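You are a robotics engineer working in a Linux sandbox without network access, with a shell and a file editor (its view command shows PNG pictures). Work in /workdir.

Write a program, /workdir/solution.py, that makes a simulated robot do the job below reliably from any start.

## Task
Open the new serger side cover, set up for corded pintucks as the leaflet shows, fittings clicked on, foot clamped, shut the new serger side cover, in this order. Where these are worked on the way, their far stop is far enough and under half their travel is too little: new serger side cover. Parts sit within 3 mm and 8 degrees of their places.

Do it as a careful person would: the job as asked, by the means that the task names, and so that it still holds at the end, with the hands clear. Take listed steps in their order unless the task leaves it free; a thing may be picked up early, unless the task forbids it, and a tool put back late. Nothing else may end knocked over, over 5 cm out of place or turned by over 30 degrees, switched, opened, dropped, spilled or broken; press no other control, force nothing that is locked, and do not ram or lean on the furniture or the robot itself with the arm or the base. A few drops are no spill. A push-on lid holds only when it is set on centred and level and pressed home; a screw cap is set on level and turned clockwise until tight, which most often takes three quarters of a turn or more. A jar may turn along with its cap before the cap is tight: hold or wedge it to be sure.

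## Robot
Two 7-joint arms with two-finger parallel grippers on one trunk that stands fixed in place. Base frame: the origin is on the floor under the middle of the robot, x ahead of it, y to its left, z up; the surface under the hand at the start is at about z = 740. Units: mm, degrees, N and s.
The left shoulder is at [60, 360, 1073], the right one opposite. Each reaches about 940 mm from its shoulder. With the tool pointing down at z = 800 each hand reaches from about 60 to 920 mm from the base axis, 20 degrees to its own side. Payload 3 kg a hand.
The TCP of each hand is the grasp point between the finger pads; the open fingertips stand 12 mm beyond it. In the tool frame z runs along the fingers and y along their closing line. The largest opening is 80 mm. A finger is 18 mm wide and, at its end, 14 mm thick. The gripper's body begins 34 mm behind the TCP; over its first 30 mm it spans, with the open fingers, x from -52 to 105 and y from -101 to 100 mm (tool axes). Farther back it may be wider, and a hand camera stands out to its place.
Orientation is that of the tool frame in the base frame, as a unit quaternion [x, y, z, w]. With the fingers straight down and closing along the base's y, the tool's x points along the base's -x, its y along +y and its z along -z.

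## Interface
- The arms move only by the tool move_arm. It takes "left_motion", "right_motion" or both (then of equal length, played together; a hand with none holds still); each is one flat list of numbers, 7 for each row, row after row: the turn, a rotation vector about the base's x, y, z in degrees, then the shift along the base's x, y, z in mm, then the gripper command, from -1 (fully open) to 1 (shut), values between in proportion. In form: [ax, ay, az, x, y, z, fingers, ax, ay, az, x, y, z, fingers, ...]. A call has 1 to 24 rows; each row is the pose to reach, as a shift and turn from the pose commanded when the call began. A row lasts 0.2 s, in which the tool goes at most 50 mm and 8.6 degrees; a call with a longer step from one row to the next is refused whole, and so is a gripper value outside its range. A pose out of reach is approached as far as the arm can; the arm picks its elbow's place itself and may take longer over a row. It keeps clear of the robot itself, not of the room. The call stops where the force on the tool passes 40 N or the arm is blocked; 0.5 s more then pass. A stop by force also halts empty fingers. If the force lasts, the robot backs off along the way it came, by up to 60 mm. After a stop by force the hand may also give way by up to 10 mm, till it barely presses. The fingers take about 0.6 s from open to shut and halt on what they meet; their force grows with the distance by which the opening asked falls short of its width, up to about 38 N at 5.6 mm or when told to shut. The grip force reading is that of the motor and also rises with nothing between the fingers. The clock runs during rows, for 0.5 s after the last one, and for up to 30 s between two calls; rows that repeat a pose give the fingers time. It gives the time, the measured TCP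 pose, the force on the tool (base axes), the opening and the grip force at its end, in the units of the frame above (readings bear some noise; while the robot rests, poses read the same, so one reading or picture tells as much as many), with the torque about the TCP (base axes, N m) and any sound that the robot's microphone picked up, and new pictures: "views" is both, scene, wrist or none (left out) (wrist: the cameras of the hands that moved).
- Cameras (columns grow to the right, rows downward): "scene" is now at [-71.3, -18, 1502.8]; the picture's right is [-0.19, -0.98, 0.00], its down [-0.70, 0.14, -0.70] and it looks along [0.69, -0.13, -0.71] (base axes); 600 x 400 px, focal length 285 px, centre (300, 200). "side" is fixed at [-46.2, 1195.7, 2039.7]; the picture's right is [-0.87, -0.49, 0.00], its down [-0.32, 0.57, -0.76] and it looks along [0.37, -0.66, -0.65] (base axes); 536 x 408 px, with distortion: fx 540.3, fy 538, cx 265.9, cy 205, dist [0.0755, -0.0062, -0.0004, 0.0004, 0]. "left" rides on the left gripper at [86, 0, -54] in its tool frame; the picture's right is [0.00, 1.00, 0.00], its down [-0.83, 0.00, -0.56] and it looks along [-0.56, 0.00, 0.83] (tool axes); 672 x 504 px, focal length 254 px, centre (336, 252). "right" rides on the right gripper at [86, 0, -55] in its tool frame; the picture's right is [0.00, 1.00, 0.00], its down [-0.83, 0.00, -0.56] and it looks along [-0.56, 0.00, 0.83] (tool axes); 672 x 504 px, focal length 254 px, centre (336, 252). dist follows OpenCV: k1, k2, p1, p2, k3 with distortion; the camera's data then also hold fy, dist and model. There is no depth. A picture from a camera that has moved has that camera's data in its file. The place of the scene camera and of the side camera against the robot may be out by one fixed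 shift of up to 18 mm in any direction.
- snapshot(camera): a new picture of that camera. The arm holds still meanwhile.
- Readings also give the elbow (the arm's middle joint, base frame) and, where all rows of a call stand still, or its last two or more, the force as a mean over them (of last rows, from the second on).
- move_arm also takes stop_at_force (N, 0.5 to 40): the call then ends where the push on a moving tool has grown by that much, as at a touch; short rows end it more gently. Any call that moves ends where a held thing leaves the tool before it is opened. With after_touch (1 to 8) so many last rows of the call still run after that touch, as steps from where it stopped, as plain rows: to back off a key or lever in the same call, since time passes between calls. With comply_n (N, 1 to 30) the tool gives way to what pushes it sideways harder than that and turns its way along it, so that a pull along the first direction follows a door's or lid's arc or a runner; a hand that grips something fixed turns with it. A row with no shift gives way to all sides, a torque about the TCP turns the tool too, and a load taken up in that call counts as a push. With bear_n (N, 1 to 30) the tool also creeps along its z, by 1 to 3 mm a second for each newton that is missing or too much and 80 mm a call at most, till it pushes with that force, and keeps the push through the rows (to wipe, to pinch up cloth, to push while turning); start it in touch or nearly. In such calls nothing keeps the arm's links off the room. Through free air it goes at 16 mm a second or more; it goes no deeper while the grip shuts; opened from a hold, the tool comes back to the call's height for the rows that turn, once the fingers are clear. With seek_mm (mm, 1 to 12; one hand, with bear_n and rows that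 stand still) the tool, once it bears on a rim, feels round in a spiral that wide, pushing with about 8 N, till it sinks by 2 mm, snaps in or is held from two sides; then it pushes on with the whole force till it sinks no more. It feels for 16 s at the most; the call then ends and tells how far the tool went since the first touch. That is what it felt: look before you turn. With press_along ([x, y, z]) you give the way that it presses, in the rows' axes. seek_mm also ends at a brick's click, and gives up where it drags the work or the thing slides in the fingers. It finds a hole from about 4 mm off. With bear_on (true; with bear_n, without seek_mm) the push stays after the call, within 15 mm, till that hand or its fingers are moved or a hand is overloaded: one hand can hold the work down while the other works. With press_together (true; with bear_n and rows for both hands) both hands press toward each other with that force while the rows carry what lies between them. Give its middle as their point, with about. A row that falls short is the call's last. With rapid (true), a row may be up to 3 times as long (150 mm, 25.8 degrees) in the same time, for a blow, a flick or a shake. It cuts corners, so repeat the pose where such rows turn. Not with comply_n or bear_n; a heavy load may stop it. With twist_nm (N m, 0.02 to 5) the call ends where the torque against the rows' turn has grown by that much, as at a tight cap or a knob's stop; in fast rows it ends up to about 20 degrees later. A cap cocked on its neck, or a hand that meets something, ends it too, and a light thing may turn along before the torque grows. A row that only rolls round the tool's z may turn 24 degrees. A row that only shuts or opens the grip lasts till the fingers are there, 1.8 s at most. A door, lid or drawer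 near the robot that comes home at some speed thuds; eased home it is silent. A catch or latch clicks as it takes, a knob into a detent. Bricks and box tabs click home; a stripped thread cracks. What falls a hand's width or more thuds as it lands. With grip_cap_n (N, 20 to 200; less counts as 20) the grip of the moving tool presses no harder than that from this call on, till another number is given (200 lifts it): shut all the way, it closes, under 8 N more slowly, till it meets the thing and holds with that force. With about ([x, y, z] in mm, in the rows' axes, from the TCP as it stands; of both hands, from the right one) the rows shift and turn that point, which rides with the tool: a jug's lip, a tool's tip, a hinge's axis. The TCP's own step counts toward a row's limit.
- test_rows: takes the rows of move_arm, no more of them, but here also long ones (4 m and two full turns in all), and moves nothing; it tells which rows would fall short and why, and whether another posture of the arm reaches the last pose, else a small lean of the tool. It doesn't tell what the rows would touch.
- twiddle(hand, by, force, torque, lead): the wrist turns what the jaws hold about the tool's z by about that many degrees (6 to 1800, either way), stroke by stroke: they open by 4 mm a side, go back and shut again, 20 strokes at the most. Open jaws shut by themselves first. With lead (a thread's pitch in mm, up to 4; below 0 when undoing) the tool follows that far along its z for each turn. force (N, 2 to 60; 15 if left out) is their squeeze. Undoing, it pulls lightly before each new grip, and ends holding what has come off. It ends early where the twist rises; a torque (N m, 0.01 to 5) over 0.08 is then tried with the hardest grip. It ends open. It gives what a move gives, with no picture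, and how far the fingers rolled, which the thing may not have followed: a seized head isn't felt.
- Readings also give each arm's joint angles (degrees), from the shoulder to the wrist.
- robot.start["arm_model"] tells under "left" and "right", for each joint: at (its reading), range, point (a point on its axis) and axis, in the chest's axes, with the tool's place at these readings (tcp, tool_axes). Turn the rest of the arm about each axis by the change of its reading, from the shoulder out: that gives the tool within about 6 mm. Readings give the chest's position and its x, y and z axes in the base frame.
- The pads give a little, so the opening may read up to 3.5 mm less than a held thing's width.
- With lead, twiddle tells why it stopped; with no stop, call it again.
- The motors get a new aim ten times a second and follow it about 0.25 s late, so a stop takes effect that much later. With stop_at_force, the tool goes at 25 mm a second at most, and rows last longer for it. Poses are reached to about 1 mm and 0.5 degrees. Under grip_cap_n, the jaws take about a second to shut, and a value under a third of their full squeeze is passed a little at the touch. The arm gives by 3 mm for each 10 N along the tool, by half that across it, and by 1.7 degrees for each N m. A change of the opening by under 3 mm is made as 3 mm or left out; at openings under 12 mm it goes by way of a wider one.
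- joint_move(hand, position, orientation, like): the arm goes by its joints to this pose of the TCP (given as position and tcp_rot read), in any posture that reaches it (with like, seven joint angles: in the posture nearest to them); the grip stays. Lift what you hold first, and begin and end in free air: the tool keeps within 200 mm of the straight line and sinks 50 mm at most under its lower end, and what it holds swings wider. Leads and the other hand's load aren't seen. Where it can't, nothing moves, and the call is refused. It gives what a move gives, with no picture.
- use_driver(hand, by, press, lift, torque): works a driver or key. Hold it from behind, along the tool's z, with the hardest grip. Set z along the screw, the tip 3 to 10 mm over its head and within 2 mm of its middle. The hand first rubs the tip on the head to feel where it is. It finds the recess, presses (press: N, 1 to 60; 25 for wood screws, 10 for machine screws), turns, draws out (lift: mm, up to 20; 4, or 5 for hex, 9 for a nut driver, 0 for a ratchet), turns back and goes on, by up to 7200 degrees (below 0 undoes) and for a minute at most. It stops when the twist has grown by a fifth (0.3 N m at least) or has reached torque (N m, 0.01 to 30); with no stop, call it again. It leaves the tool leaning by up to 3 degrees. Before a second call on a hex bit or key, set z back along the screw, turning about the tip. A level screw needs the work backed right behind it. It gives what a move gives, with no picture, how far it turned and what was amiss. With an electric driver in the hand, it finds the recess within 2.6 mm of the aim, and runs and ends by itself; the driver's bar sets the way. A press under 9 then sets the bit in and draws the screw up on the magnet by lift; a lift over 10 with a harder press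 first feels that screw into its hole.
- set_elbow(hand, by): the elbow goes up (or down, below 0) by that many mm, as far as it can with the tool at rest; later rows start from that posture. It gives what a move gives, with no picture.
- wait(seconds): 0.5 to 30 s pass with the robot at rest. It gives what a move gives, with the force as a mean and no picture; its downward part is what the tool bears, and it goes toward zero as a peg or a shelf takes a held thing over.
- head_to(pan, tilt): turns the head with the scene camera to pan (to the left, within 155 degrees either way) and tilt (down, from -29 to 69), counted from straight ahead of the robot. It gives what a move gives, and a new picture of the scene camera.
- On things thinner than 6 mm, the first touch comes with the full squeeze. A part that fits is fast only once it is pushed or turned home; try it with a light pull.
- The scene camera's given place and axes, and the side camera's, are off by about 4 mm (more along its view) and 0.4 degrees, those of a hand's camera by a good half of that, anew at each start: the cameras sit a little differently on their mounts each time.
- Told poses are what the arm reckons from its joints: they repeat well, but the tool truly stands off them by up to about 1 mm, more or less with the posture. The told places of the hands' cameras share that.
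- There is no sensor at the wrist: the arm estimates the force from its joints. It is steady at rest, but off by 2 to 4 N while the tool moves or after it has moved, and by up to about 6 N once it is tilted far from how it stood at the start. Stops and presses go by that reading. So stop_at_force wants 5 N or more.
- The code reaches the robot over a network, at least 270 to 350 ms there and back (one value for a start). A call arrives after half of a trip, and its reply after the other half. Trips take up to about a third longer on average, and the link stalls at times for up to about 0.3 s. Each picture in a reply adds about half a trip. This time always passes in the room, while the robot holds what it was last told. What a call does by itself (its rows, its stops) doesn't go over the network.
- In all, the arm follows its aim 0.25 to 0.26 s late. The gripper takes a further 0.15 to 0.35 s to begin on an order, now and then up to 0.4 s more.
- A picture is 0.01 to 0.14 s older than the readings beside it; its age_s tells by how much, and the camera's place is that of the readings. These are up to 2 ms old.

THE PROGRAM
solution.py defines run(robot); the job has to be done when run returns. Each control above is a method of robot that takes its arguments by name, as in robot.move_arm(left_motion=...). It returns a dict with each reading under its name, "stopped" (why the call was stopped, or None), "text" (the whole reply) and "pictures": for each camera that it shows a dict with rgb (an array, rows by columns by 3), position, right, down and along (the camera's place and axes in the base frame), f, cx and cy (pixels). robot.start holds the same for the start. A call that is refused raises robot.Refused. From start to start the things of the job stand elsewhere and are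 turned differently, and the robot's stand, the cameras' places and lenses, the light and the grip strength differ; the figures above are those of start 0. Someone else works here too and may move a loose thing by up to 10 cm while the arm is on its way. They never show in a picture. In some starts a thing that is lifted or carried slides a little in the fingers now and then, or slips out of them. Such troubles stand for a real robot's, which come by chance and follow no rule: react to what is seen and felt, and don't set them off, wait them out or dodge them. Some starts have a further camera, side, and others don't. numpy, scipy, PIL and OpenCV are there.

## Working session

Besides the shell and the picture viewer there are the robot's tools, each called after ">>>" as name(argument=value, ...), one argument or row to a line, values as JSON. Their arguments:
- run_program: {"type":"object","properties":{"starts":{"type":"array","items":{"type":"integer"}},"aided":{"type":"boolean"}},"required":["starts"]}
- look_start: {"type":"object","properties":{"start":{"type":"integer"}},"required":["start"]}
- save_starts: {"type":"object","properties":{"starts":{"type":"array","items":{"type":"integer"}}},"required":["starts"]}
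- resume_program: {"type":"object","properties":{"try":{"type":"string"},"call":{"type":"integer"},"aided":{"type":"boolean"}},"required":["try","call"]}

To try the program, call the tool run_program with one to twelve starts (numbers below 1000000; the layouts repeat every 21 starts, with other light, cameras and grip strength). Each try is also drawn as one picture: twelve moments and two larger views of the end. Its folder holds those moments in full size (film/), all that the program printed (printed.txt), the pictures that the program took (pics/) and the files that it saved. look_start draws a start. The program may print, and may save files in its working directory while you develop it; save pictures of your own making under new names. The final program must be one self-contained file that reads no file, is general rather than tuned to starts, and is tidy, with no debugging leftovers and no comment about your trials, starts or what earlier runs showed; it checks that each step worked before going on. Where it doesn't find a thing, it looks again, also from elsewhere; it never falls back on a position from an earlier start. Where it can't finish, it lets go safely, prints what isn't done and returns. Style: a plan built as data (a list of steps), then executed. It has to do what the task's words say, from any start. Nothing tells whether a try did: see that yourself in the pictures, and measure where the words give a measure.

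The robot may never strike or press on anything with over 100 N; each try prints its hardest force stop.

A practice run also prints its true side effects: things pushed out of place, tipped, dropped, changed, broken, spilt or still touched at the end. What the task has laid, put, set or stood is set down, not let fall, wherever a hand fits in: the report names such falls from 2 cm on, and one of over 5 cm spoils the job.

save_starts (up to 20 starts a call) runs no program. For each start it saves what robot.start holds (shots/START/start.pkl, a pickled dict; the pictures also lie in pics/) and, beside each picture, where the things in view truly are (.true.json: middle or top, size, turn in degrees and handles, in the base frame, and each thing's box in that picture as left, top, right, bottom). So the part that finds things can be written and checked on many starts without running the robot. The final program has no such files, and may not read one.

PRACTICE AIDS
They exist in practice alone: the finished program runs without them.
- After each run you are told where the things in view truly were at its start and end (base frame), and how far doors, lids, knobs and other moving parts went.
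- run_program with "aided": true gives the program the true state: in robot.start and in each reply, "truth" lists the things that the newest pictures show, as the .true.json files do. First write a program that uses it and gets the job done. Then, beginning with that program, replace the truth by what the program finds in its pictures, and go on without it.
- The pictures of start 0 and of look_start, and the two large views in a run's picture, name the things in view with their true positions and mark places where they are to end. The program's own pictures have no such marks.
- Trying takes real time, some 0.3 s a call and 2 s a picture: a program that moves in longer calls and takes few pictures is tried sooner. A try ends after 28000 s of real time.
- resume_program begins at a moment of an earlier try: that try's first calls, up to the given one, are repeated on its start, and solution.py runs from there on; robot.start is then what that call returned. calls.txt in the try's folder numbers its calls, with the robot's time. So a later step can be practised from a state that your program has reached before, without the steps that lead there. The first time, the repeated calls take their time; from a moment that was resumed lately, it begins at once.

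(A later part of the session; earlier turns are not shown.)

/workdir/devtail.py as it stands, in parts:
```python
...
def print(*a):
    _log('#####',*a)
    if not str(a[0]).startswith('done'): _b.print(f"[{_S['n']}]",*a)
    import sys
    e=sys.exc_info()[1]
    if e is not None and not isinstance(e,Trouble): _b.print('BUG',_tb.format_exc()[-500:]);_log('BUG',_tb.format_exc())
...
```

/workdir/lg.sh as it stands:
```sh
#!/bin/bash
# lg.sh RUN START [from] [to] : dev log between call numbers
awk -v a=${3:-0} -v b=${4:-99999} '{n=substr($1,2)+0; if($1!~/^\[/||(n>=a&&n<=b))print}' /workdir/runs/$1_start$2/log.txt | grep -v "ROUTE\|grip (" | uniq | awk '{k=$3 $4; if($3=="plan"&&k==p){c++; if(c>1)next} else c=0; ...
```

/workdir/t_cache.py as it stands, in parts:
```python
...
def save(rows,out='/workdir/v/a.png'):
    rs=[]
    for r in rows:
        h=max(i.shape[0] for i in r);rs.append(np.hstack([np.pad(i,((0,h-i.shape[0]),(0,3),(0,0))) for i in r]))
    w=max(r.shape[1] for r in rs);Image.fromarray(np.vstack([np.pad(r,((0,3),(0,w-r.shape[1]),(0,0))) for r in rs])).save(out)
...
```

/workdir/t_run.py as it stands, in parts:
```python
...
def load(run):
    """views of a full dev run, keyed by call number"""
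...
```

```bash
cd /workdir; cat src/h_bench.py
```

```text
# ---------------------------------------------------------------- what stands where

REACH = (vec(150, -1100), vec(1150, 900))
SURE = 0.62


def around(centre, radius, spacing):
    places = grid(centre[:2] - radius, centre[:2] + radius, spacing).reshape(-1, 3)
    return places[np.linalg.norm((places - centre)[:, :2], axis=1) <= radius]


def crossings(found):
    """The points in the room that matched pixels show."""
    points = [np.empty((0, 3))]
    for a, here, b, there in found:
        rays_a, rays_b = a.rays(here), b.rays(there)
        across = np.cross(rays_a, rays_b)
        good = (np.abs(passing(a, here, b, there)) < 0.6) & (np.linalg.norm(across, axis=1) > 0.15)
        depths = np.sum(np.cross(b.pose.p - a.pose.p, rays_b) * across, 1) / (np.sum(across ** 2, 1) + 1e-9)
        points.append((a.pose.p + rays_a * depths[:, None])[good & (depths > 0)])
    return np.vstack(points)


def in_stand(bar):
    return bar.upright and bar.p[2] < TABLE + 25


def fit_in_stand(views, stand):
    """Fits the wooden stand, then the thread bar in it, which leans a little toward its long arm: (support, pose)."""
    near = [stand.shifted(by) for by in (0 * Z, *rings((5, 0), (10, 0), count=5))]
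    stands, stand = best_fit(views, STAND.shape, near, STAND.leeway(stand), reaches=(5, 3, 2, 1.5))
    score, pose = best_fit(views, BAR_IN_STAND, [stand @ Pose(10 * Z, turn(Y, 0.5))], (0.1, 0.1, 0.1, 0.1, 0.1, 3),
                           reaches=(6, 4, 3, 2, 2))
    return score * (stands > SURE), pose


def tees(points, count=6):
    """The poses of the thread bar in which it best follows a cloud of points, from threes of them drawn at random."""
    if len(points) < 30:
        return []
    a, b, c = points[CHANCE.integers(len(points), size=(3, 20000))]
    along = unit(b - a + 1e-6)
    joints = a + along * np.sum((c - a) * along, 1, keepdims=True)
    stem, span, *arms = (np.linalg.norm(run, axis=1) for run in (joints - c, b - a, a - joints, b - joints))
    fitting = (stem > 50) & (stem < 180) & (span > 70) & (np.maximum(*arms) < 175)
    along, joints, up = along[fitting], joints[fitting], unit((joints - c)[fitting])
    probes = joints[:, None] + np.concatenate([along[:, None] * np.linspace(-85, 165, 18)[:, None],
                                               up[:, None] * np.linspace(-170, -15, 12)[:, None]], 1)
    scores = np.maximum(1 - cKDTree(points).query(probes, distance_upper_bound=10)[0] / 10, 0).mean(1)
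    return [placed(np.c_[along[k], np.cross(up[k], along[k]), up[k]], joints[k], 174 * Z)
            for k in np.argsort(-scores)[:count]]


class Spot:
    """The poses in which a part rests or may rest somewhere, the things under it, and the lift that frees it.

    The offset is where it is let go, in its own frame at rest: higher or at a lean, where no hand fits in else.
    """

    def __init__(self, poses, ground, rise, cost=0.0, offset=ORIGIN):
        self.poses, self.ground, self.rise, self.cost, self.offset = poses, ground, rise, cost, offset
        self.floor = {"bed": BED, "deck": DECK}.get(ground[0], TABLE) - 0.5

    def raised(self, by):
        return Spot(self.poses, self.ground, self.rise - by, 6 + by / 15, Pose(by * Z))

    def leaning(self, offset, cost):
        return Spot(self.poses, self.ground, self.rise, self.cost + cost, offset)


class Bench:
    """The serger, its parts and all else on the table, as last seen."""

    def __init__(self):
        kinds = {"guide": GUIDE, "foot": FOOT, "reel": REEL, "cap": CAP, "bar": BAR, "stand": STAND,
                 **{f"holder {k}": HOLDER for k in (1, 2, 3)},
                 **{f"{colour} cone": cone_kind(colour) for colour in ("orange", "yellow", "blue")}}
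        self.parts = {name: Part(name, kind) for name, kind in kinds.items()}
        self.serger, self.plate, self.cover, self.clutter, self.bare = None, None, 0.0, [], None

    def cover_frame(self, angle):
        return self.serger @ Pose(HINGE, turn(X, -angle))

    def things(self):
        """The solids of everything, by name."""
        things = {"table": [Block((*REACH[0], TABLE - 40), (*REACH[1], TABLE))], "clutter": self.clutter}
        if self.serger:
            things.update({name: [solid.moved(self.serger)] for name, solid in SERGER_BODY.items()})
            things.update({name: [solid.moved(self.cover_frame(self.cover))] for name, solid in COVER_BODY.items()})
        return {**things, **{name: part.solids() for name, part in self.parts.items() if part.pose}}

    def solids(self, *without):
        return [solid for name, solids in self.things().items() if name not in without for solid in solids]

    def named(self, *names):
        return [solid for name, solids in self.things().items() if name in names for solid in solids]

    def lacking(self, parts):
        other = copy.copy(self)
        other.parts = {name: part for name, part in self.parts.items() if part not in parts}
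        return other

    def spot_of(self, part):
        pose, kind = part.located().pose, part.kind
        height, poses = kind.lowest(pose), all_round(pose, part.middle(), 5) if kind.any_yaw(pose.R) else [pose]
        if kind is BAR and pose.upright:
            return Spot(poses, ("stand", "table"), 75) if in_stand(pose) else Spot(poses, ("mast",), 0)
        if height < BED - 10:
            return Spot(poses, ("table",), 160 if kind.is_round else 45)
        if height < DECK - 10:
            return Spot(poses, ("bed", "cover top"), 12)
        pins = [k for k, pin in enumerate(PINS) if np.linalg.norm(self.serger.local(pose.p)[:2] - pin) < 6]
        return Spot(poses, self.seat(pins[0], height).ground if pins else ("deck",), max(PIN_TOP + 10 - height, 20))

    def seat(self, pin, height):
        """The spot on one of the pins, over whatever is on it already."""
        pose = self.serger @ level(*PINS[pin], height)
        below = [name for name, part in self.parts.items()
                 if not part.loose and np.linalg.norm((part.pose.p - pose.p)[:2]) < 10]
        return Spot(all_round(pose, pose.p, 5), (f"pin {pin}", "deck", *below), PIN_TOP + 10 - height)

    def free_places(self, low, high, wanted, avoid=()):
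        """Places on bare table between two corners, the free ones near the wanted one first."""
        places = grid(low, high, 20).reshape(-1, 3) + TABLE * Z
        points = self.serger.at(places)
        bare = ndimage.map_coordinates(self.bare, (points[:, :2] - REACH[0]).T / 10, order=1)
        room = distances([*self.solids("table"), *avoid], points + 30 * Z, 110.0)
        scores = np.minimum(3 * bare, room) - 0.1 * np.linalg.norm(places[:, :2] - wanted, axis=1)
        return points[np.argsort(-scores)][:12]

    def find_serger(self, views):
        """From its red label, with its front turned any way toward the robot."""
        label, rough = Shape([LABEL]), Shape([LABEL], SERGER.edges)
        for pose, in likely(views, label, [level(0, 0, 0)], grid(*REACH, 5).reshape(-1, 3), 8):
            starts = [spun(pose, yaw, pose.at(label.middle)) for yaw in range(-72, 73, 8)]
            _, pose = best_fit(views, rough, starts, (10, 10, 0, 0, 0, 5), reaches=(10, 6, 3))
            pose, shares = fit(views, SERGER, pose, (5, 5, 0, 0, 0, 2))
            if support(shares) > SURE:
                self.serger = pose
                return
        raise Trouble("the serger isn't to be seen")

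    def sightings(self, kind, views, places, turns, heights, count=6):
        """Where a kind of part seems to rest over the places, in these turns: (support, pose), the best first."""
        found, machine = [], self.named(*SERGER_BODY, *COVER_BODY)
        for R, height in itertools.product(turns, heights):
            ledges = self.named("deck") if height > BED else self.named("bed", "cover top")
            raised = distances(ledges, places + (np.clip(height, BED, DECK) - 4) * Z) < 0
            attitudes = kind.attitudes(R, height)
            groups = likely(views, kind.shape, attitudes, places[raised == (height >= BED)], count)
            found += search(views, kind.shape, groups, kind.leeway(attitudes[0]), machine)
        return sorted(found, key=lambda pair: -pair[0] - 0.04 * pair[1].upright)

    def candidates(self, part, views, places, fallen=False):
        """The poses in which a part seems to rest over the places, where no other one is; the likeliest first."""
        kind, upright = part.kind, [np.eye(3)]
        if kind is BAR:
            stands = self.sightings(STAND, views, places, upright, [TABLE], 10)[:4]
            found = [self.refit(part, views, stand @ level(0, 0, 10, yaw)) for _, stand in stands for yaw in (0, 180)]
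            found += self.stray_bars(views, places) if fallen else []
        else:
            found = self.sightings(kind, views, places, upright, kind.heights)
            if fallen:
                found += self.sightings(kind, views, places, kind.falls, [TABLE], 4)
                found += self.sightings(kind, views, places, upright + kind.falls, [BED, DECK], 2)
                found += [self.refit(part, views, self.serger @ level(*pin, z)) for pin, z in self.seats(kind)]
        if part.pose:
            found.append(self.refit(part, views, part.pose))
        others = [other.middle() for other in self.parts.values()
                  if other.pose and other is not part and other.kind is not STAND]
        centre, poses = places.mean(0), []
        for score, pose in sorted(found, key=lambda pair: 3e-4 * np.linalg.norm((pair[1].p - centre)[:2]) * fallen -
                                  pair[0] - 0.04 * pair[1].upright):
            middle = pose.at(kind.shape.middle)
            if score > SURE and all(np.linalg.norm(middle - other) > 20 for other in others):
                poses.append(pose)
                others.append(middle)
        return poses

    def find(self, part, views, places, fallen=False):
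        poses = self.candidates(part, views, places, fallen)
        if poses:
            self.note(part, poses[0])
        return bool(poses)

    def note(self, part, pose):
        part.pose = pose
        if part.kind is BAR and in_stand(pose):
            self.parts["stand"].pose = level(*pose.p[:2], TABLE, pose.yaw)

    @staticmethod
    def seats(kind):
        """The pins that a kind of part goes on, and how high it sits there."""
        if kind in (REEL, CAP):
            return [(PINS[3], DECK + 36 * (kind is CAP))]
        return [(pin, DECK + 4 * (kind is not HOLDER)) for pin in PINS[:3] if kind.is_round]

    def stray_bars(self, views, places):
        """Where the thread bar seems to be: in the mast, or anywhere among what is new in the views."""
        in_mast = [self.serger @ level(*MAST, MAST_TOP - BAR_DEPTH, yaw) for yaw in range(0, 360, 10)]
        found = [best_fit(views, BAR.shape, in_mast, (0.5, 0.5, 1, 0.5, 0.5, 5), reaches=(8, 4, 2, 2))]
        for pose in tees(self.novelties(views, places)):
            near = [view for view in views if view.shows(view.project(pose.at(150 * Z)))]
            score, pose = best_fit(near, BAR.shape, [pose], (5, 5, 5, 3, 3, 3), reaches=(6, 4, 3, 2, 1.5))
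            fall = max(BAR.falls, key=lambda R: R[2] @ pose.R[2])
            flat = BAR.resting(turn(Z, pose.yaw) @ fall, vec(*pose.at(BAR.shape.middle)[:2], TABLE))
            found.append((score - 0.1, pose))
            found.append(best_fit(near, BAR.shape, [flat], BAR.leeway(flat), reaches=(6, 4, 3, 2, 1.5)))
        return found

    def novelties(self, views, places):
        """Points over the places that several views show as new, apart from the things that are known."""
        cells = (places[:, None] + np.arange(TABLE + 4, MAST_TOP + 100, 5)[:, None] * Z).reshape(-1, 3)
        votes, known = np.zeros(len(cells), np.int8), self.named(*self.parts, *COVER_BODY)
        for view in (view for view in views if "new" in view.masks):
            votes += view.shows(view.project(cells), view.masks["new"] & ~view.covered_by(known))
        return cells[votes >= 4][distances(self.solids("table", "clutter"), cells[votes >= 4]) > 0]

    def floor_at(self, point):
        """How high the top is that lies under a point."""
        return next((top for top, names in ((DECK, ["deck"]), (BED, ["bed", "cover top"]))
                     if point[2] > top and distances(self.named(*names), vec(*point[:2], top - 4)) < 0), TABLE)

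    def find_all(self, views):
        """Finds the serger, and then the parts as they stand at first: the foot is near the guide."""
        self.find_serger(views)
        guide = self.parts["guide"]
        for part in self.parts.values():
            areas = [(self.serger.at((0, -200, 0)), radius, 5) for radius in (560, 800)]
            if part.kind is FOOT:
                areas = [(guide.pose.p, radius, 2.5) for radius in (80, 180) if guide.pose]
            if part.kind is not STAND:
                any(self.find(part, views, around(*area)) for area in areas)

    def lies_open(self, part, view):
        """Whether a view should show the part, if it is still where it was."""
        points = part.pose.at(part.kind.shape.corners)
        return (view.shows(view.project(points)).mean() > 0.85 and np.linalg.norm(view.pose.p - part.pose.p) < 450 and
                in_sight(view, points.mean(0), self.solids(part.name, "table", "stand", "clutter"), 6))

    @staticmethod
    def refit(part, views, pose, reaches=(12, 6, 3, 2, 2)):
        if part.kind is BAR and in_stand(pose):
            return fit_in_stand(views, level(*pose.p[:2], TABLE, pose.yaw))
        leeway = (0.5, 0.5, 1, 0.5, 0.5, 5) if part.kind is BAR and pose.upright else part.kind.leeway(pose)
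        return best_fit(views, part.kind.shape, [pose], leeway, reaches=reaches)

    def measure(self, part, views, reaches=(12, 6, 3, 2, 2), least=SURE):
        """Fits a part anew where it was last seen. False if it isn't there; views level with it tell only that."""
        score, pose = self.refit(part, views, part.pose, reaches)
        in_mast = part.kind is BAR and pose.upright and not in_stand(pose)
        if max(abs(unit(view.pose.p - pose.at(174 * in_mast * Z))[2]) for view in views) < 0.3:
            return score > least and np.linalg.norm(pose.p - part.pose.p) < 10
        if score > least:
            self.note(part, pose)
        return score > least

    def review(self, view):
        """Follows up the loose parts that a view no longer shows in their places. Returns their names."""
        moved = []
        for part in self.parts.values():
            if part.loose and part.pose and part.kind.is_round and self.lies_open(part, view):
                before, (colour, points) = part.pose, part.kind.shape.pieces[0]
                if view.tinted(colour, before.at(0.8 * points + 0.2 * points.mean(0))).mean() < 0.45:
                    if not (self.measure(part, [view]) or self.find(part, [view], around(before.p, 130, 4))):
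                        part.unplace()
                    if part.pose and np.linalg.norm(part.pose.p - before.p) < 6:
                        part.pose = before
                    else:
                        moved.append(part.name)
        return moved

    def find_plate(self, view):
        """Notes the serger's frame as one close view of the needle plate shows it."""
        frame, shares = fit([view], PLATE, self.serger, (2, 2, 1, 0, 0, 0.5), reaches=(5, 3, 2, 1.5))
        self.plate = frame if support(shares) > SURE else self.serger

    def map_clutter(self, views, found):
        """Maps what else stands on the table: by where no bare top is seen, and by matched pixels."""
        cells, known = grid(*REACH, 10), self.solids("table", "clutter")
        levels = TABLE + np.arange(0, 230, 12.0)
        points = cells[:, :, None] + levels[:, None] * Z
        bare, filled = np.zeros((2, *points.shape[:-1]))
        for view in views:
            free, rgb = view.clear & ~view.covered_by(known), view.raw / view.white
            plain = (rgb.min(-1) > 0.45) & (np.ptp(rgb, axis=-1) < 0.2 * rgb.max(-1))
            pixels = view.project(points)
            bare += view.shows(pixels, plain & free)
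            filled += view.shows(pixels, ~plain & free)
        table = ndimage.binary_opening((bare[..., 0] >= 2) & (bare[..., 0] > 2 * filled[..., 0]), iterations=2)
        hidden = bare[..., 0] + filled[..., 0] < 2
        top = ndimage.binary_fill_holes(ndimage.binary_closing(table | hidden, iterations=4))
        stacked = np.cumprod((filled >= 2) & (filled > 2.5 * bare), -1).sum(-1) * ndimage.binary_erosion(top)
        heights = ndimage.grey_dilation(np.where(stacked > 3, TABLE + 12.0 * stacked, 0), 3)
        spots = crossings(found)
        spots = spots[(spots[:, 2] > TABLE + 25) & (spots[:, 2] < MAST_TOP) &
                      ((spots[:, :2] > REACH[0]) & (spots[:, :2] < REACH[1])).all(1)]
        spots = spots[distances(known, spots) > 20]
        spots = spots[cKDTree(spots).query_ball_point(spots, 30, return_length=True) >= 6]
        printed = np.zeros_like(heights)
        np.maximum.at(printed, tuple(np.int32((spots[:, :2] - REACH[0]) / 10 + 0.5).T), spots[:, 2] + 25)
        disc = np.linalg.norm(grid((-3, -3), (3, 3), 1), axis=-1) < 3.3
        beside_known = distances(known, cells + (TABLE + 20) * Z, 60.0) < 50
        heights = np.maximum(heights * ~beside_known, ndimage.grey_dilation(printed, footprint=disc))
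        self.clutter, self.bare = [Relief(cells, heights)], ndimage.distance_transform_edt(table, 10)
```

```bash
cd /workdir; grep -n "call " runs/053_start122/log.txt | cut -c1-260 | head -20; ls runs/053_start122; cat devtail.py | head -90
```

```text
39:[56 t133]   call move_arm left [-93.9, 36.5, 874.4] F [-0.3, -0.1, -0.8] gap 50.0 ['heard: thud']  
112:[131 t288]   call move_arm left [-58.3, 238.0, 754.6] F [-0.6, 2.5, 3.1] gap 44.3 [] stopped in row 11 (left hand): the force 
128:[155 t334]   call move_arm left [-70.8, -70.6, 870.8] F [0.1, 2.0, 0.2] gap 17.8 [] stopped in row 8 (left hand): the force  
225:[245 t551]   call move_arm left [-61.6, 54.0, 758.2] F [-1.1, 2.6, 6.1] gap 1.8 [] stopped in row 1 (left hand): the force  
calls.txt
film
film.png
log.txt
pics
printed.txt
solution.py
state_0.b64
state_158.b64
state_185.b64
state_247.b64
state_277.b64
state_30.b64
state_331.b64
state_405.b64
state_441.b64
state_454.b64
state_58.b64
views.pkl


# ---- dev logging
import pickle as _pickle, time as _time, traceback as _tb, builtins as _b
_LOG=open('log.txt','w');_VIEWS=[];_S={'n':0,'job':None}
def _r(x,n=1): return np.round(np.asarray(x,float),n).tolist()
def _log(*a):
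    j=_S['job'];_b.print(f"[{_S['n']} t{j.rig.reply.get('time',0):.0f}]" if j else '',*a,file=_LOG,flush=True)
def print(*a):
    _log('#####',*a)
    if not str(a[0]).startswith('done'): _b.print(f"[{_S['n']}]",*a)
    import sys
    e=sys.exc_info()[1]
    if e is not None and not isinstance(e,Trouble): _b.print('BUG',_tb.format_exc()[-500:]);_log('BUG',_tb.format_exc())
def tilt_of(R): return math.degrees(math.atan2(-R[2, 0], -R[2, 2]))
Hand.azimuth=lambda self,R: self.middle + wrapped(heading(R[:, 1]) - 90.0 - self.middle)
def _loc(p):
    F=_S['job'].bench.serger
    return _r(F.local(p) if F else p)
def _pp(P):
    if P is None: return None
    F=_S['job'].bench.serger
    return f"{_loc(P.p)} yaw {wrapped(P.yaw-(F.yaw if F else 0)):.1f} lean {math.degrees(math.acos(np.clip(P.R[2,2],-1,1))):.0f}"
def _wrap(cls,name,post):
    f=getattr(cls,name)
    def g(self,*a,**k):
        t=_time.process_time();out=f(self,*a,**k);post(self,out,_time.process_time()-t,*a,**k);return out
    setattr(cls,name,g)
_call=Rig.call
def _c(self,control,**k):
    n=len(self.sounds);_S['n']+=1
    try: out=_call(self,control,**k)
    except Trouble as t:
        h=self.left if k.get('hand')=='left' else self.right;_log('  REFUSED',str(t)[:70],_r(h.pose.p,0),_r(h.joints,0),_r(k.get('position',0),0),_r(k.get('like',0),0));raise
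    if self.halt or len(self.sounds)>n or control not in('move_arm','joint_move') or 'seek_mm' in k:
        h=self.left if 'left_motion' in k or k.get('hand')=='left' else self.right
        _log('  call',control,h.side,_loc(h.pose.p),'F',_r(h.force),'gap',h.gap,self.sounds[n:],(self.halt or '')[:(220 if '40 N' in (self.halt or '') else 40)],[l for l in out['text'].splitlines() if l.split(':')[0].split('_')[0].split()[0] not in('left','right','time','chest','head','stopped','heard')][:3] if 'seek_mm' in k else '')
    return out
Rig.call=_c
def _look(h,v,t):
    _VIEWS.append(dict(n=_S['n'],side=h.side,tool=(h.pose.p,h.pose.R),gap=h.gap,truth=h.rig.reply.get('truth')));_log('  look',h.side,_loc(h.pose.p),f'az {h.azimuth(h.pose.R):.0f} tilt {tilt_of(h.pose.R):.0f} gap {h.gap}')
_wrap(Hand,'look',_look)
_wrap(Hand,'touch',lambda h,o,t,*a,**k:_log('  touch short',_r(o),_loc(h.pose.p)))
_wrap(Hand,'press',lambda h,o,t,*a,**k:_log('  press',o,_loc(h.pose.p)))
_wrap(Hand,'grip',lambda h,o,t,*a,**k:_log('  grip',a,h.gap))
_wrap(Hand,'plan',lambda h,o,t,s,g,*a,**k:(o is None or t>2) and _log('  plan',h.side,_loc(g.p),f'az {h.azimuth(g.R):.0f} tilt {tilt_of(g.R):.0f}',o and (len(o),sum(x[2]>FREE for x in o)),f'{t:.1f}s',_r(h.joints,0)))
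_wrap(Worker,'set_down',lambda w,o,t,*a,**k:_log('  set_down height',_r(o)))
_wrap(Worker,'feel_in',lambda w,o,t,*a,**k:_log('  feel_in height',_r(o)))
_wrap(Bench,'find',lambda b,o,t,p,*a,**k:_log('  find',p.name,o,_pp(p.pose),f'{t:.1f}s'))
_wrap(Bench,'find_serger',lambda b,o,t,*a,**k:_log('  serger',b.serger and (_r(b.serger.p),_r(b.serger.yaw,2))))
_meas=Bench.measure
def _m(b,p,views,*a,**k):
    before=p.pose;o=_meas(b,p,views,*a,**k)
    import sys
    if sys._getframe(1).f_code.co_name!='review' or not o: _log('  measure',sys._getframe(1).f_code.co_name,p.name,o,_pp(p.pose),'by',_r(p.pose.p-before.p),_r(fit(views,p.kind.shape,p.pose,(0,)*6,reaches=(2,))[1],2))
    return o
Bench.measure=_m
_chk=Hold.check
def _ck(h):
    s=h.pose;o=_chk(h);_VIEWS[-1]['hold']=(h.part.name,s.p,s.R)
    if h.pose is not s: _log('  SLID in hand',_r(h.pose.p-s.p),_r(rotation_vector(h.pose.R@s.R.T)))
    return o
Hold.check=_ck
_wrap(Job,'see_at_plate',lambda j,o,t,h,p:_log('  at plate',p.name,_r(o.p),_r(o.yaw)))
_wrap(Bench,'find_plate',lambda b,o,t,v:_log('  plate',_pp(b.plate)))
def _tl(R): return round(math.copysign(math.degrees(math.acos(-R[2,2])),tilt_of(R)))
_wrap(Chooser,'next_leg',lambda c,o,t,*a:_log('  move',o.part.name,o.take.hand.side,'tilt',_tl(o.take.pose.R),_tl(o.leave.pose.R),'az',round(o.take.hand.azimuth(o.take.pose.R)),round(o.take.hand.azimuth(o.leave.pose.R)),'room',round(o.take.score),round(o.leave.score),_r(o.take.loaded[0],0),o.leave.spot.ground[0],_pp(o.leave.place),'offset',_r(o.leave.spot.offset.p[2]),_r(rotation_vector(o.leave.spot.offset.R),0),f'{t:.0f}s'))
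_wrap(Bench,'candidates',lambda b,o,t,p,v,pl,f=False:f and _log('  candidates',p.name,len(v),[_pp(x) for x in o[:4]],f'{t:.0f}s'))
_wrap(Hand,'take_route',lambda h,o,t,s,r:len(h.load) and _log('  carried',len(r),'top',round(max(x.pose.p[2] for x in r))))
_play=Hand.play
def _p(h,poses,**k):
    q0=h.joints;q=h.chain.follow(poses,q0);q=q[0,-1] if len(q) else None
    o=_play(h,poses,**k)
    if o and (q is None or np.abs(q-h.joints).max()>4): _log('  JOINTS',h.side,len(poses),_r(q0,0),'->',_r(h.joints,0),'model',q is not None and _r(q,0))
    return o
Hand.play=_p
_wrap(Hand,'take_route',lambda h,o,t,s,r:np.abs(h.joints-r[-1].posture).max()>4 and _log('  ROUTE END',h.side,_r(h.joints,0),'planned',_r(r[-1].posture,0)))
_hi=Hold.__init__
def _hin(h,*a): _hi(h,*a);_log('  HOLD',h.part.name,h.gap)
Hold.__init__=_hin
import zlib as _z, base64 as _b64
_RESUME=None
def _flat(x):
    if isinstance(x,Pose): return ('POSE',x.p.tolist(),x.R.tolist())
    if isinstance(x,Part): return ('PART',x.name)
    if isinstance(x,Hand): return ('HAND',x.side)
    if isinstance(x,dict): return {k:_flat(v) for k,v in x.items()}
    if type(x) in (list,tuple): return type(x)(_flat(v) for v in x)
    return x
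def _unflat(x,j):
```

```bash
cd /workdir; sed -n 1,60p runs/053_start122/log.txt | cut -c1-200 | grep -v "plan\|look"; ls runs/053_start122/pics | sed -n 50,80p | tr '\n' ' '; cat t_run.py; cat mont.py
```

```text
[30 t54]   serger ([618.1, -28.8, 0.0], 19.96)
[30 t54]   find guide True [167.0, 184.9, 756.0] yaw -99.4 lean 0 11.5s
[30 t54]   find foot True [174.8, 235.7, 760.0] yaw -103.8 lean 0 2.3s
[30 t54]   find reel True [-237.8, -301.9, 740.0] yaw -20.0 lean 0 0.9s
[30 t54]   find cap True [-67.8, -426.3, 740.0] yaw -20.0 lean 0 0.5s
[30 t54]   find bar True [146.9, -515.8, 750.1] yaw -27.7 lean 1 12.8s
[30 t54]   find holder 1 True [-198.8, -525.9, 740.0] yaw -20.0 lean 0 1.6s
[30 t54]   find holder 2 True [-130.9, -345.8, 740.0] yaw -20.0 lean 0 1.5s
[30 t54]   find holder 3 True [-113.7, -491.8, 740.0] yaw -20.0 lean 0 1.5s
[30 t54]   find orange cone True [-18.8, -524.5, 740.0] yaw -20.0 lean 0 0.5s
[30 t54]   find yellow cone True [-52.3, -626.6, 740.0] yaw -20.0 lean 0 0.6s
[30 t54]   find blue cone True [20.9, -398.6, 740.0] yaw -20.0 lean 0 0.6s
[39 t101]   measure spot foot True [174.8, 235.5, 760.0] yaw -103.5 lean 0 by [0.1, -0.2, 0.0] [0.96, 0.92]
[39 t101]   move foot left tilt 35 35 az 6 20 room 8 7 [0.0, 0.0, 45.0] bed [-64.0, -70.4, 855.0] yaw -90.0 lean 0 offset 0.0 [0.0, 0.0, 0.0] 0s
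[40 t104]   grip (30,) 29.9
[46 t114]   measure approach foot True [174.9, 234.8, 760.0] yaw -103.3 lean 0 by [0.4, -0.6, 0.0] [0.96]
[46 t114]   measure approach foot True [174.7, 234.9, 760.0] yaw -103.5 lean 0 by [-0.2, 0.0, 0.0] [0.89, 0.92]
[49 t120]   touch short 0.5 [168.9, 236.4, 772.7]
[50 t122]   grip (0,) 18.0
[50 t122]   HOLD foot 18.0
[55 t131]   carried 58 top 1094
[55 t131] DROPPED foot [-94.0, 36.6, 874.4]
[56 t133]   call move_arm left [-93.9, 36.5, 874.4] F [-0.3, -0.1, -0.8] gap 50.0 ['heard: thud']  
[56 t133]   grip (50,) 50.0
[58 t137]   grip (0,) 0.0
[58 t137] ##### trouble: lay the foot ready on the needle plate: let go
[59 t138]   grip (80.0,) 79.6
[90 t194]   measure search reel True [-237.7, -302.0, 740.0] yaw -20.0 lean 0 by [0.1, -0.0, 0.0] [0.87, 0.78, 0.53, 0.35, 0.88, 0.91, 0.77, 0.88, 0.81]
[90 t194]   measure search cap True [-67.7, -426.5, 740.0] yaw -20.0 lean 0 by [0.2, -0.1, 0.0] [1.0, 1.0, 0.33, 0.0, 1.0, 1.0, 1.0, 1.0, 1.0, 1.0]
[90 t194]   measure search bar True [146.9, -515.8, 750.1] yaw -27.7 lean 1 by [-0.1, -0.0, -0.0] [0.48, 0.61, 0.35, 0.81, 0.68, 0.76, 0.85, 0.66, 0.57]
[90 t194]   measure search holder 1 True [-198.9, -525.9, 740.0] yaw -20.0 lean 0 by [-0.1, -0.0, 0.0] [1.0, 0.0, 1.0, 0.96, 1.0, 1.0, 1.0, 1.0]
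[90 t194]   measure search holder 2 True [-131.0, -345.8, 740.0] yaw -20.0 lean 0 by [-0.0, -0.0, 0.0] [0.74, 0.95, 0.93, 0.0, 1.0, 0.94, 1.0, 1.0, 1.0, 1.0]
[90 t194]   measure search holder 3 True [-113.7, -491.9, 740.0] yaw -20.0 lean 0 by [0.0, -0.1, 0.0] [0.92, 0.0, 0.96, 0.92, 1.0, 1.0, 1.0, 1.0]
099_right.png 101_right.json 101_right.png 105_right.json 105_right.png 107_right.json 107_right.png 111_right.json 111_right.png 113_right.json 113_right.png 119_left.json 119_left.png 125_left.json 125_left.png 130_left.json 130_left.png 136_left.json 136_left.png 145_left.json 145_left.png 163_left.json 163_left.png 169_left.json 169_left.png 171_left.json 171_left.png 190_left.json 190_left.png 197_left.json 197_left.png from t_fit import *
def load(run):
    """views of a full dev run, keyed by call number"""
    import re
    d=[x for x in glob.glob(f'/workdir/runs/{run}*') if os.path.isdir(x)][0]
    s=int(d.split('start')[1]);rig=Rig(Fake(s%21))
    P=pickle.load(open(d+'/views.pkl','rb'))
    for h in (rig.left,rig.right): h.correction=Pose(*P['corr'][h.side])
    fs=sorted(glob.glob(d+'/pics/*_left.png')+glob.glob(d+'/pics/*_right.png'))[2:]
    assert len(fs)==len(P['views']),(len(fs),len(P['views']))
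    class L(dict):
        def __missing__(self,n):
            k=[i for i,v in enumerate(P['views']) if v['n']==n][0];v=P['views'][k]
            self[n]=load_view(rig,fs[k],v['gap'],Pose(*v['tool']));self[n].truth=v.get('truth');self[n].name=str(n);return self[n]
    V=L();V.ns=[v['n'] for v in P['views']]
    return rig,V,(Pose(*P['serger']) if P['serger'] else None),s
import sys,glob
from PIL import Image, ImageDraw
def mont(files,out,cols=2,scale=1.0,rot=True,box=None):
    ims=[]
    for f in files:
        im=Image.open(f).convert('RGB')
        if rot and ('left' in f or 'right' in f): im=im.rotate(180)
        if box: im=im.crop(box)
        if scale!=1: im=im.resize((int(im.width*scale),int(im.height*scale)),Image.LANCZOS)
        ImageDraw.Draw(im).text((3,3),f.split('/')[-1][:-4],fill=(255,255,0)); ims.append(im)
    w=max(i.width for i in ims);h=max(i.height for i in ims)
    W=Image.new('RGB',(w*cols,h*((len(ims)+cols-1)//cols)))
    for i,im in enumerate(ims): W.paste(im,((i%cols)*w,(i//cols)*h))
    W.save(out)
```

```bash
cd /workdir; export OMP_NUM_THREADS=1; cat > e_tmp.py <<'E'
from t_run import *
from PIL import Image
rig,V,F,s=load('053_start122')
ims=[Image.fromarray(V[n].raw.astype(np.uint8) if V[n].raw.max()>2 else (V[n].raw*255).astype(np.uint8)).rotate(180) for n in (223,241,253,264)]
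W=Image.new('RGB',(672*2,504*2))
for i,im in enumerate(ims): W.paste(im,((i%2)*672,(i//2)*504))
W.save('v/a.png')
for n in (223,241,253,264):
    for t in V[n].truth or []:
        if any(k in t.get('name','') for k in ('guide','foot','block','ped','rest')): print(n,{k:t[k] for k in t if k!='box'})
E
python e_tmp.py | cut -c1-250; cat t_fit.py | head -40
```

```text
223 {'name': 'corded tuck foot', 'centre': [581.0, -117.0, 859.0], 'size': [19.0, 42.0, 8.0], 'yaw': -71.0, 'tilt': 0, 'foot_top_z': [855.0, 863.0]}
223 {'name': 'pintuck guide', 'centre': [540.0, -4.0, 746.0], 'size': [30.0, 12.0, 15.0], 'yaw': -43.0, 'tilt': 97, 'foot_top_z': [738.0, 753.0]}
223 {'name': 'new serger presser foot lever', 'centre': [591.0, -2.0, 912.0], 'handles': [[584.0, -4.0, 911.0]], 'moves': 'turns', 'axis': [0.34, -0.94, 0.0], 'pivot': [606.0, 4.0, 912.0], 'now': 0.0, 'shut_open': [0.0, 50.0]}
241 {'name': 'corded tuck foot', 'centre': [581.0, -117.0, 859.0], 'size': [19.0, 42.0, 8.0], 'yaw': -71.0, 'tilt': 0, 'foot_top_z': [855.0, 863.0]}
241 {'name': 'pintuck guide', 'centre': [540.0, -4.0, 746.0], 'size': [30.0, 12.0, 15.0], 'yaw': -43.0, 'tilt': 97, 'foot_top_z': [738.0, 753.0]}
241 {'name': 'new serger presser foot lever', 'centre': [591.0, -2.0, 912.0], 'handles': [[584.0, -4.0, 911.0]], 'moves': 'turns', 'axis': [0.34, -0.94, 0.0], 'pivot': [606.0, 4.0, 912.0], 'now': 0.0, 'shut_open': [0.0, 50.0]}
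253 {'name': 'corded tuck foot', 'centre': [581.0, -117.0, 859.0], 'size': [19.0, 42.0, 8.0], 'yaw': -71.0, 'tilt': 0, 'foot_top_z': [855.0, 863.0]}
253 {'name': 'pintuck guide', 'centre': [558.0, -5.0, 746.0], 'size': [30.0, 12.0, 15.0], 'yaw': -46.0, 'tilt': 98, 'foot_top_z': [738.0, 753.0]}
253 {'name': 'new serger presser foot lever', 'centre': [591.0, -2.0, 912.0], 'handles': [[584.0, -4.0, 911.0]], 'moves': 'turns', 'axis': [0.34, -0.94, 0.0], 'pivot': [606.0, 4.0, 912.0], 'now': 0.0, 'shut_open': [0.0, 50.0]}
264 {'name': 'corded tuck foot', 'centre': [581.0, -117.0, 859.0], 'size': [19.0, 42.0, 8.0], 'yaw': -71.0, 'tilt': 0, 'foot_top_z': [855.0, 863.0]}
264 {'name': 'pintuck guide', 'centre': [558.0, -5.0, 746.0], 'size': [30.0, 12.0, 15.0], 'yaw': -46.0, 'tilt': 98, 'foot_top_z': [738.0, 753.0]}
264 {'name': 'new serger presser foot lever', 'centre': [591.0, -2.0, 912.0], 'handles': [[584.0, -4.0, 911.0]], 'moves': 'turns', 'axis': [0.34, -0.94, 0.0], 'pivot': [606.0, 4.0, 912.0], 'now': 0.0, 'shut_open': [0.0, 50.0]}
from t_cache import *
SHAPES={'holder':HOLDER.shape,'reel':REEL.shape,'cap':CAP.shape,'foot':FOOT.shape,'guide':GUIDE.shape,'stand':STAND.shape,**{c:cone_kind(c).shape for c in ('orange','yellow','blue')}}
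def overlay(v,shape,pose,half=40,s=4,gain=1.0,found=True):
    c=v.project(pose.at(np.vstack([p for _,p in shape.pieces] or [shape.edges.reshape(-1,3)]))).mean(0).round().astype(int)
    M=np.array([[s,0,-(c[0]-half)*s],[0,s,-(c[1]-half)*s]],float)
    im=cv2.warpAffine(np.uint8(np.clip(v.raw/v.white*220*gain,0,255)),M,(2*half*s,2*half*s),flags=cv2.INTER_CUBIC)
    for col,spots,n in shape.outline(v,pose):
        px=v.project(pose.at(spots))
        if not len(px): continue
        off,clear=edges_near(v,col,px,n,2)
        for p,o,k in zip(px,off,clear):
            q=M@np.r_[p,1];cv2.circle(im,tuple(int(round(x)) for x in q),1 if s>3 else 0,(0,255,0) if k and abs(o)<1.2 else (255,0,255),-1)
    cv2.putText(im,getattr(v,'name',''),(2,10),0,0.35,(255,255,0))
    return im
KIND={'cone holder':'holder','cord reel':'reel','reel cap':'cap','corded tuck foot':'foot','pintuck guide':'guide'}
def truth(s,vs=None):
    out=[]
    for t in things(s):
        if t['name'] in KIND: out.append((KIND[t['name']],level(*t['centre'][:2],t['foot_top_z'][0],t['yaw'])))
        if t['name']=='thread bar':
            B=level(*t['centre'][:2],740,t['yaw']+180);out.append(('stand',Pose(B.at((-40,-6.5,0)),B.R)))
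        if t['name']=='serger cone':
            p=level(*t['centre'][:2],740)
            k=max(('orange','yellow','blue'),key=lambda c:sum(v.tinted(c,p.at((0,0,50))) for v in vs)) if vs else 'cone'
            out.append((k,p))
    return out
if __name__=='__main__':
    import time
    for run in RUNS:
        rig,vs,s=cached(run);line=[]
        for k,p in sorted(truth(s,vs),key=lambda t:t[0]):
            o=k in('foot','guide','stand')
            q,sh=fit(vs,SHAPES[k],p.shifted(vec(3,-3,0)),(10,10,0,0,0,10*o))
            d=q.p-p.p;line.append(f"{k[:3]}({d[0]:.1f},{d[1]:.1f}{f',{wrapped(q.yaw-p.yaw):.0f}' if o else ''}){support(sh)*100:.0f}")
        print(s,' '.join(line))
```

View /workdir/v/a.png

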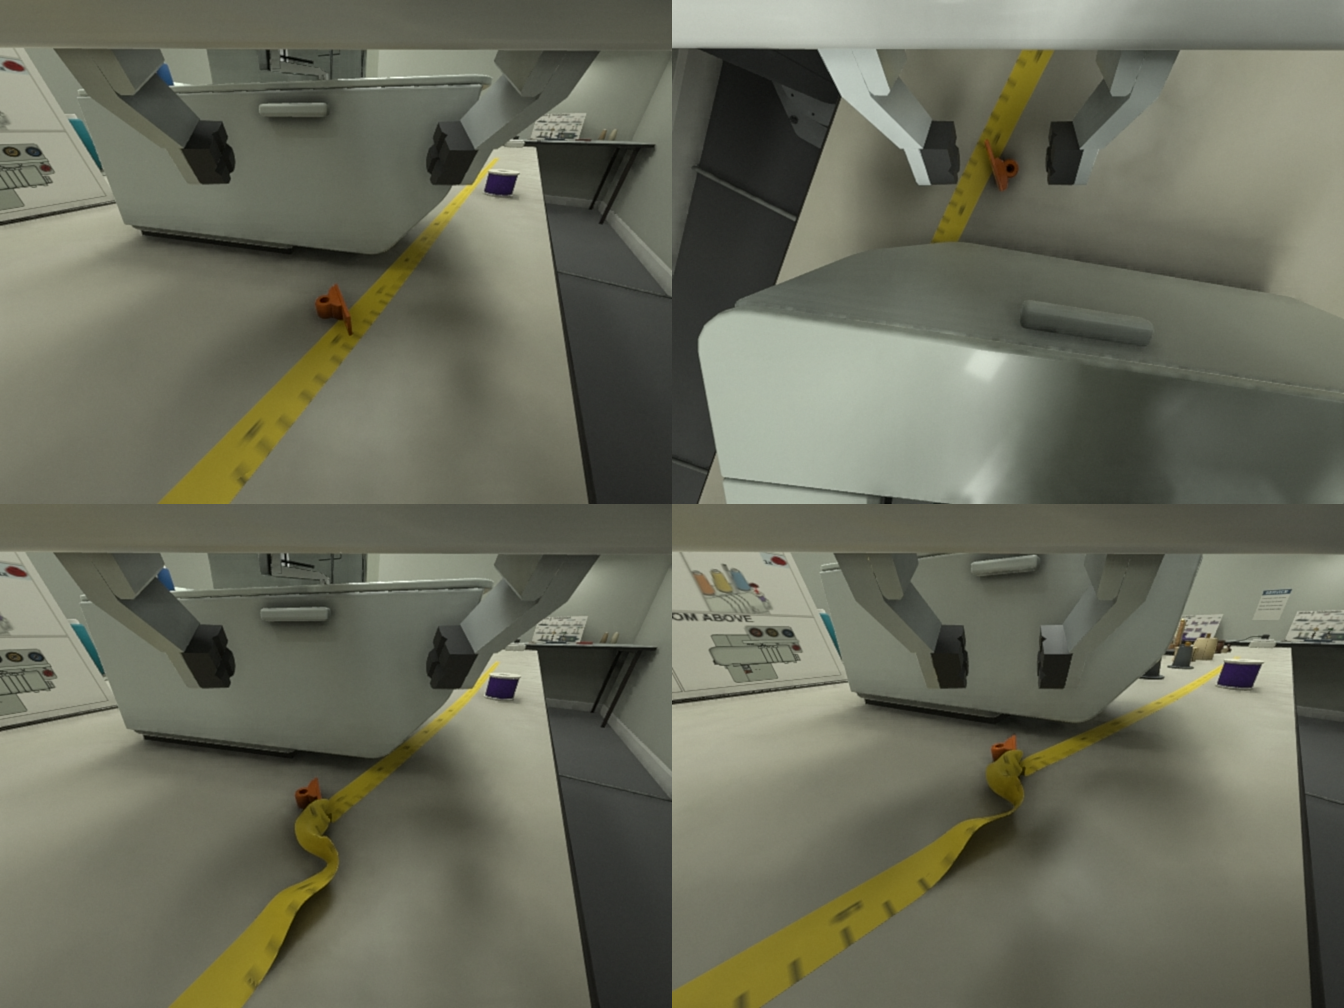

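```bash
cd /workdir; N=200 W=190 ./lg.sh 053 118 186 392 | grep -v "measure search\|plan \|look \(left\|right\) .* 12[012][0-9]\.\|look .* 1199" | head -70
```

```text
[188 t411]   carried 97 top 967
[188 t411] DROPPED guide [-89.8, 50.3, 863.8]
[189 t413]   call move_arm left [-89.2, 50.1, 864.0] F [0.2, 3.0, 1.5] gap 50.2 ['heard: thud']  
[191 t417] ##### trouble: lay the guide ready on the bed: let go
[224 t477]   candidates guide 11 ['[-82.7, 51.8, 740.0] yaw -149.5 lean 0'] 39s
[230 t520]   look left [-84.1, 57.5, 828.8] az -55 tilt 30 gap 80.2
[235 t531]   look left [-49.0, 108.8, 793.5] az 80 tilt -30 gap 80.2
[235 t531]   measure spot guide True [-83.9, 51.7, 740.0] yaw -147.6 lean 0 by [-1.0, -0.4, 0.0] [0.3, 0.88]
[240 t542]   look left [-85.3, 57.5, 828.2] az -55 tilt 30 gap 80.2
[245 t554]   look left [-50.1, 109.0, 793.5] az 80 tilt -30 gap 80.2
[245 t554]   measure spot guide True [-83.8, 51.6, 740.0] yaw -147.7 lean 0 by [0.1, -0.2, 0.0] [0.42, 0.88]
[245 t554]   move guide left tilt -50 -50 az 75 -30 room 6 6 [0.0, 0.0, 45.0] table [-60.0, 240.0, 740.0] yaw 107.3 lean 0 offset 0.0 [0.0, 0.0, 0.0] 0s
[249 t560]   look left [-82.0, 53.8, 809.5] az 75 tilt -50 gap 33.8
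[249 t560]   measure approach guide True [-83.6, 52.3, 740.0] yaw -147.1 lean 0 by [0.0, 0.8, 0.0] [0.74]
[249 t560]   measure approach guide True [-83.6, 52.3, 740.0] yaw -147.1 lean 0 by [-0.0, 0.0, 0.0] [0.75]
[252 t566]   touch short 0.7 [-82.5, 53.7, 754.5]
[253 t568]   HOLD guide 11.0
[257 t576]   carried 50 top 829
[260 t582]   call move_arm left [-58.9, 238.7, 754.5] F [-0.3, 1.0, -0.4] gap 10.6 [] stopped in row 10 (left hand): the force 
[260 t582]   touch short 4.0 [-58.9, 238.7, 754.5]
[260 t582]   set_down height 0.0
[263 t587]   look left [-59.2, 238.3, 809.4] az -30 tilt -50 gap 33.8
[263 t587]   measure follow_up guide True [-59.1, 239.4, 740.0] yaw 125.4 lean 0 by [1.0, -0.3, 0.0] [1.0]
[263 t587]   move guide left tilt 30 30 az -215 -22 room 12 11 [0.0, 0.0, 45.0] bed [-116.0, -118.0, 855.0] yaw -42.0 lean 0 offset 0.0 [0.0, 0.0, 0.0] 0s
[269 t600]   look left [-60.1, 240.9, 907.3] az -214 tilt 30 gap 25.8
[271 t602]   look left [-60.1, 241.4, 812.3] az -215 tilt 30 gap 25.8
[271 t602]   measure approach guide True [-59.6, 240.5, 740.0] yaw 125.6 lean 0 by [-0.8, 0.9, 0.0] [0.82]
[271 t602]   measure approach guide True [-59.4, 240.1, 740.0] yaw 125.6 lean 0 by [0.3, -0.3, 0.0] [0.9, 0.83]
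[274 t608]   touch short 0.4 [-60.2, 241.8, 757.9]
[275 t610]   HOLD guide 8.7
[283 t629]   carried 140 top 1193
[285 t633]   call move_arm left [-114.3, -119.1, 873.4] F [0.5, 2.4, -0.3] gap 8.7 [] stopped in row 8 (left hand): the force  
[285 t633]   touch short 4.4 [-114.3, -119.1, 873.4]
[285 t633]   set_down height 0.4
[288 t638]   look left [-114.4, -119.1, 927.8] az -22 tilt 30 gap 25.8
[288 t638]   measure follow_up guide True [-115.0, -119.0, 855.0] yaw -42.3 lean 0 by [1.3, -0.6, 0.0] [0.82]
[288 t638] ##### done: lay the guide ready on the bed
[295 t655]   touch short 1.3 [-29.1, 15.8, 835.5]
[300 t669] ##### done: open the side cover
[305 t679]   look right [-115.1, -70.2, 925.4] az 20 tilt 0 gap 80.2
[305 t679]   plate [0.2, -1.6, 0.8] yaw -0.3 lean 0
[305 t679]   at plate foot [-63.4, -71.0, 855.0] -89.4
[312 t694]   call move_arm right [-82.1, -71.8, 870.8] F [2.9, -1.7, 2.0] gap 30.4 [] stopped in row 9 (right hand): the force 
[312 t694]   touch short 3.1 [-82.1, -71.8, 870.8]
[325 t718]   look right [-114.8, -69.5, 925.3] az 20 tilt 0 gap 79.8
[325 t718]   plate [0.1, -1.1, 0.7] yaw -0.1 lean 0
[325 t718]   at plate foot [-29.2, -70.6, 855.0] -88.8
[325 t718] ##### done: slide the foot under the presser bar
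[333 t737]   call move_arm left [-28.0, 47.7, 916.6] F [-1.0, 1.8, -1.4] gap 0.0 ['heard: click']  
[336 t742] ##### done: clamp the foot with the lever
[341 t752]   look right [-115.3, -69.9, 925.3] az 20 tilt -0 gap 79.8
[341 t752]   plate [-0.1, -1.0, 1.1] yaw -0.1 lean 0
[341 t752]   at plate foot [-29.7, -70.3, 855.0] -87.1
[347 t764]   call move_arm right [-48.4, -72.7, 870.7] F [1.8, 1.2, 2.7] gap 30.4 [] stopped in row 8 (right hand): the force 
[347 t764]   touch short 2.7 [-48.4, -72.7, 870.7]
[360 t787]   look right [-115.0, -70.3, 925.1] az 20 tilt -0 gap 80.2
[360 t787]   plate [0.3, -1.0, 0.8] yaw -0.2 lean 0
[360 t787]   at plate foot [-29.5, -70.6, 855.0] -85.4
[360 t787] ##### done: try the foot with a light pull
[362 t790]   look right [-115.0, -70.3, 925.2] az 20 tilt -0 gap 80.2
[362 t790]   plate [0.4, -1.1, 0.8] yaw -0.2 lean 0
[362 t790]   at plate guide [-114.8, -119.4, 855.0] -41.2
[372 t809]   call move_arm right [-112.9, -123.4, 885.0] F [1.4, 0.5, -0.2] gap 14.1 [] stopped in row 3 (right hand): the force 
[373 t811]   call move_arm right [-113.4, -124.8, 885.1] F [1.4, -0.5, -0.3] gap 14.1 [] stopped in row 7 (right hand): the force 
[373 t811]   touch short 12.3 [-113.4, -124.8, 885.1]
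[375 t814] ##### trouble: click the guide into its pocket: the fingers don't come down beside the guide's tube
[380 t822]   look right [-115.3, -69.8, 925.4] az 20 tilt 0 gap 80.2
[380 t822]   plate [0.2, -1.3, 0.6] yaw -0.1 lean 0
[380 t822]   at plate guide [-114.9, -119.6, 855.0] -41.5
[388 t836]   call move_arm right [-112.4, -125.1, 885.0] F [2.5, 0.8, 2.2] gap 13.7 [] stopped in row 4 (right hand): the force 
```

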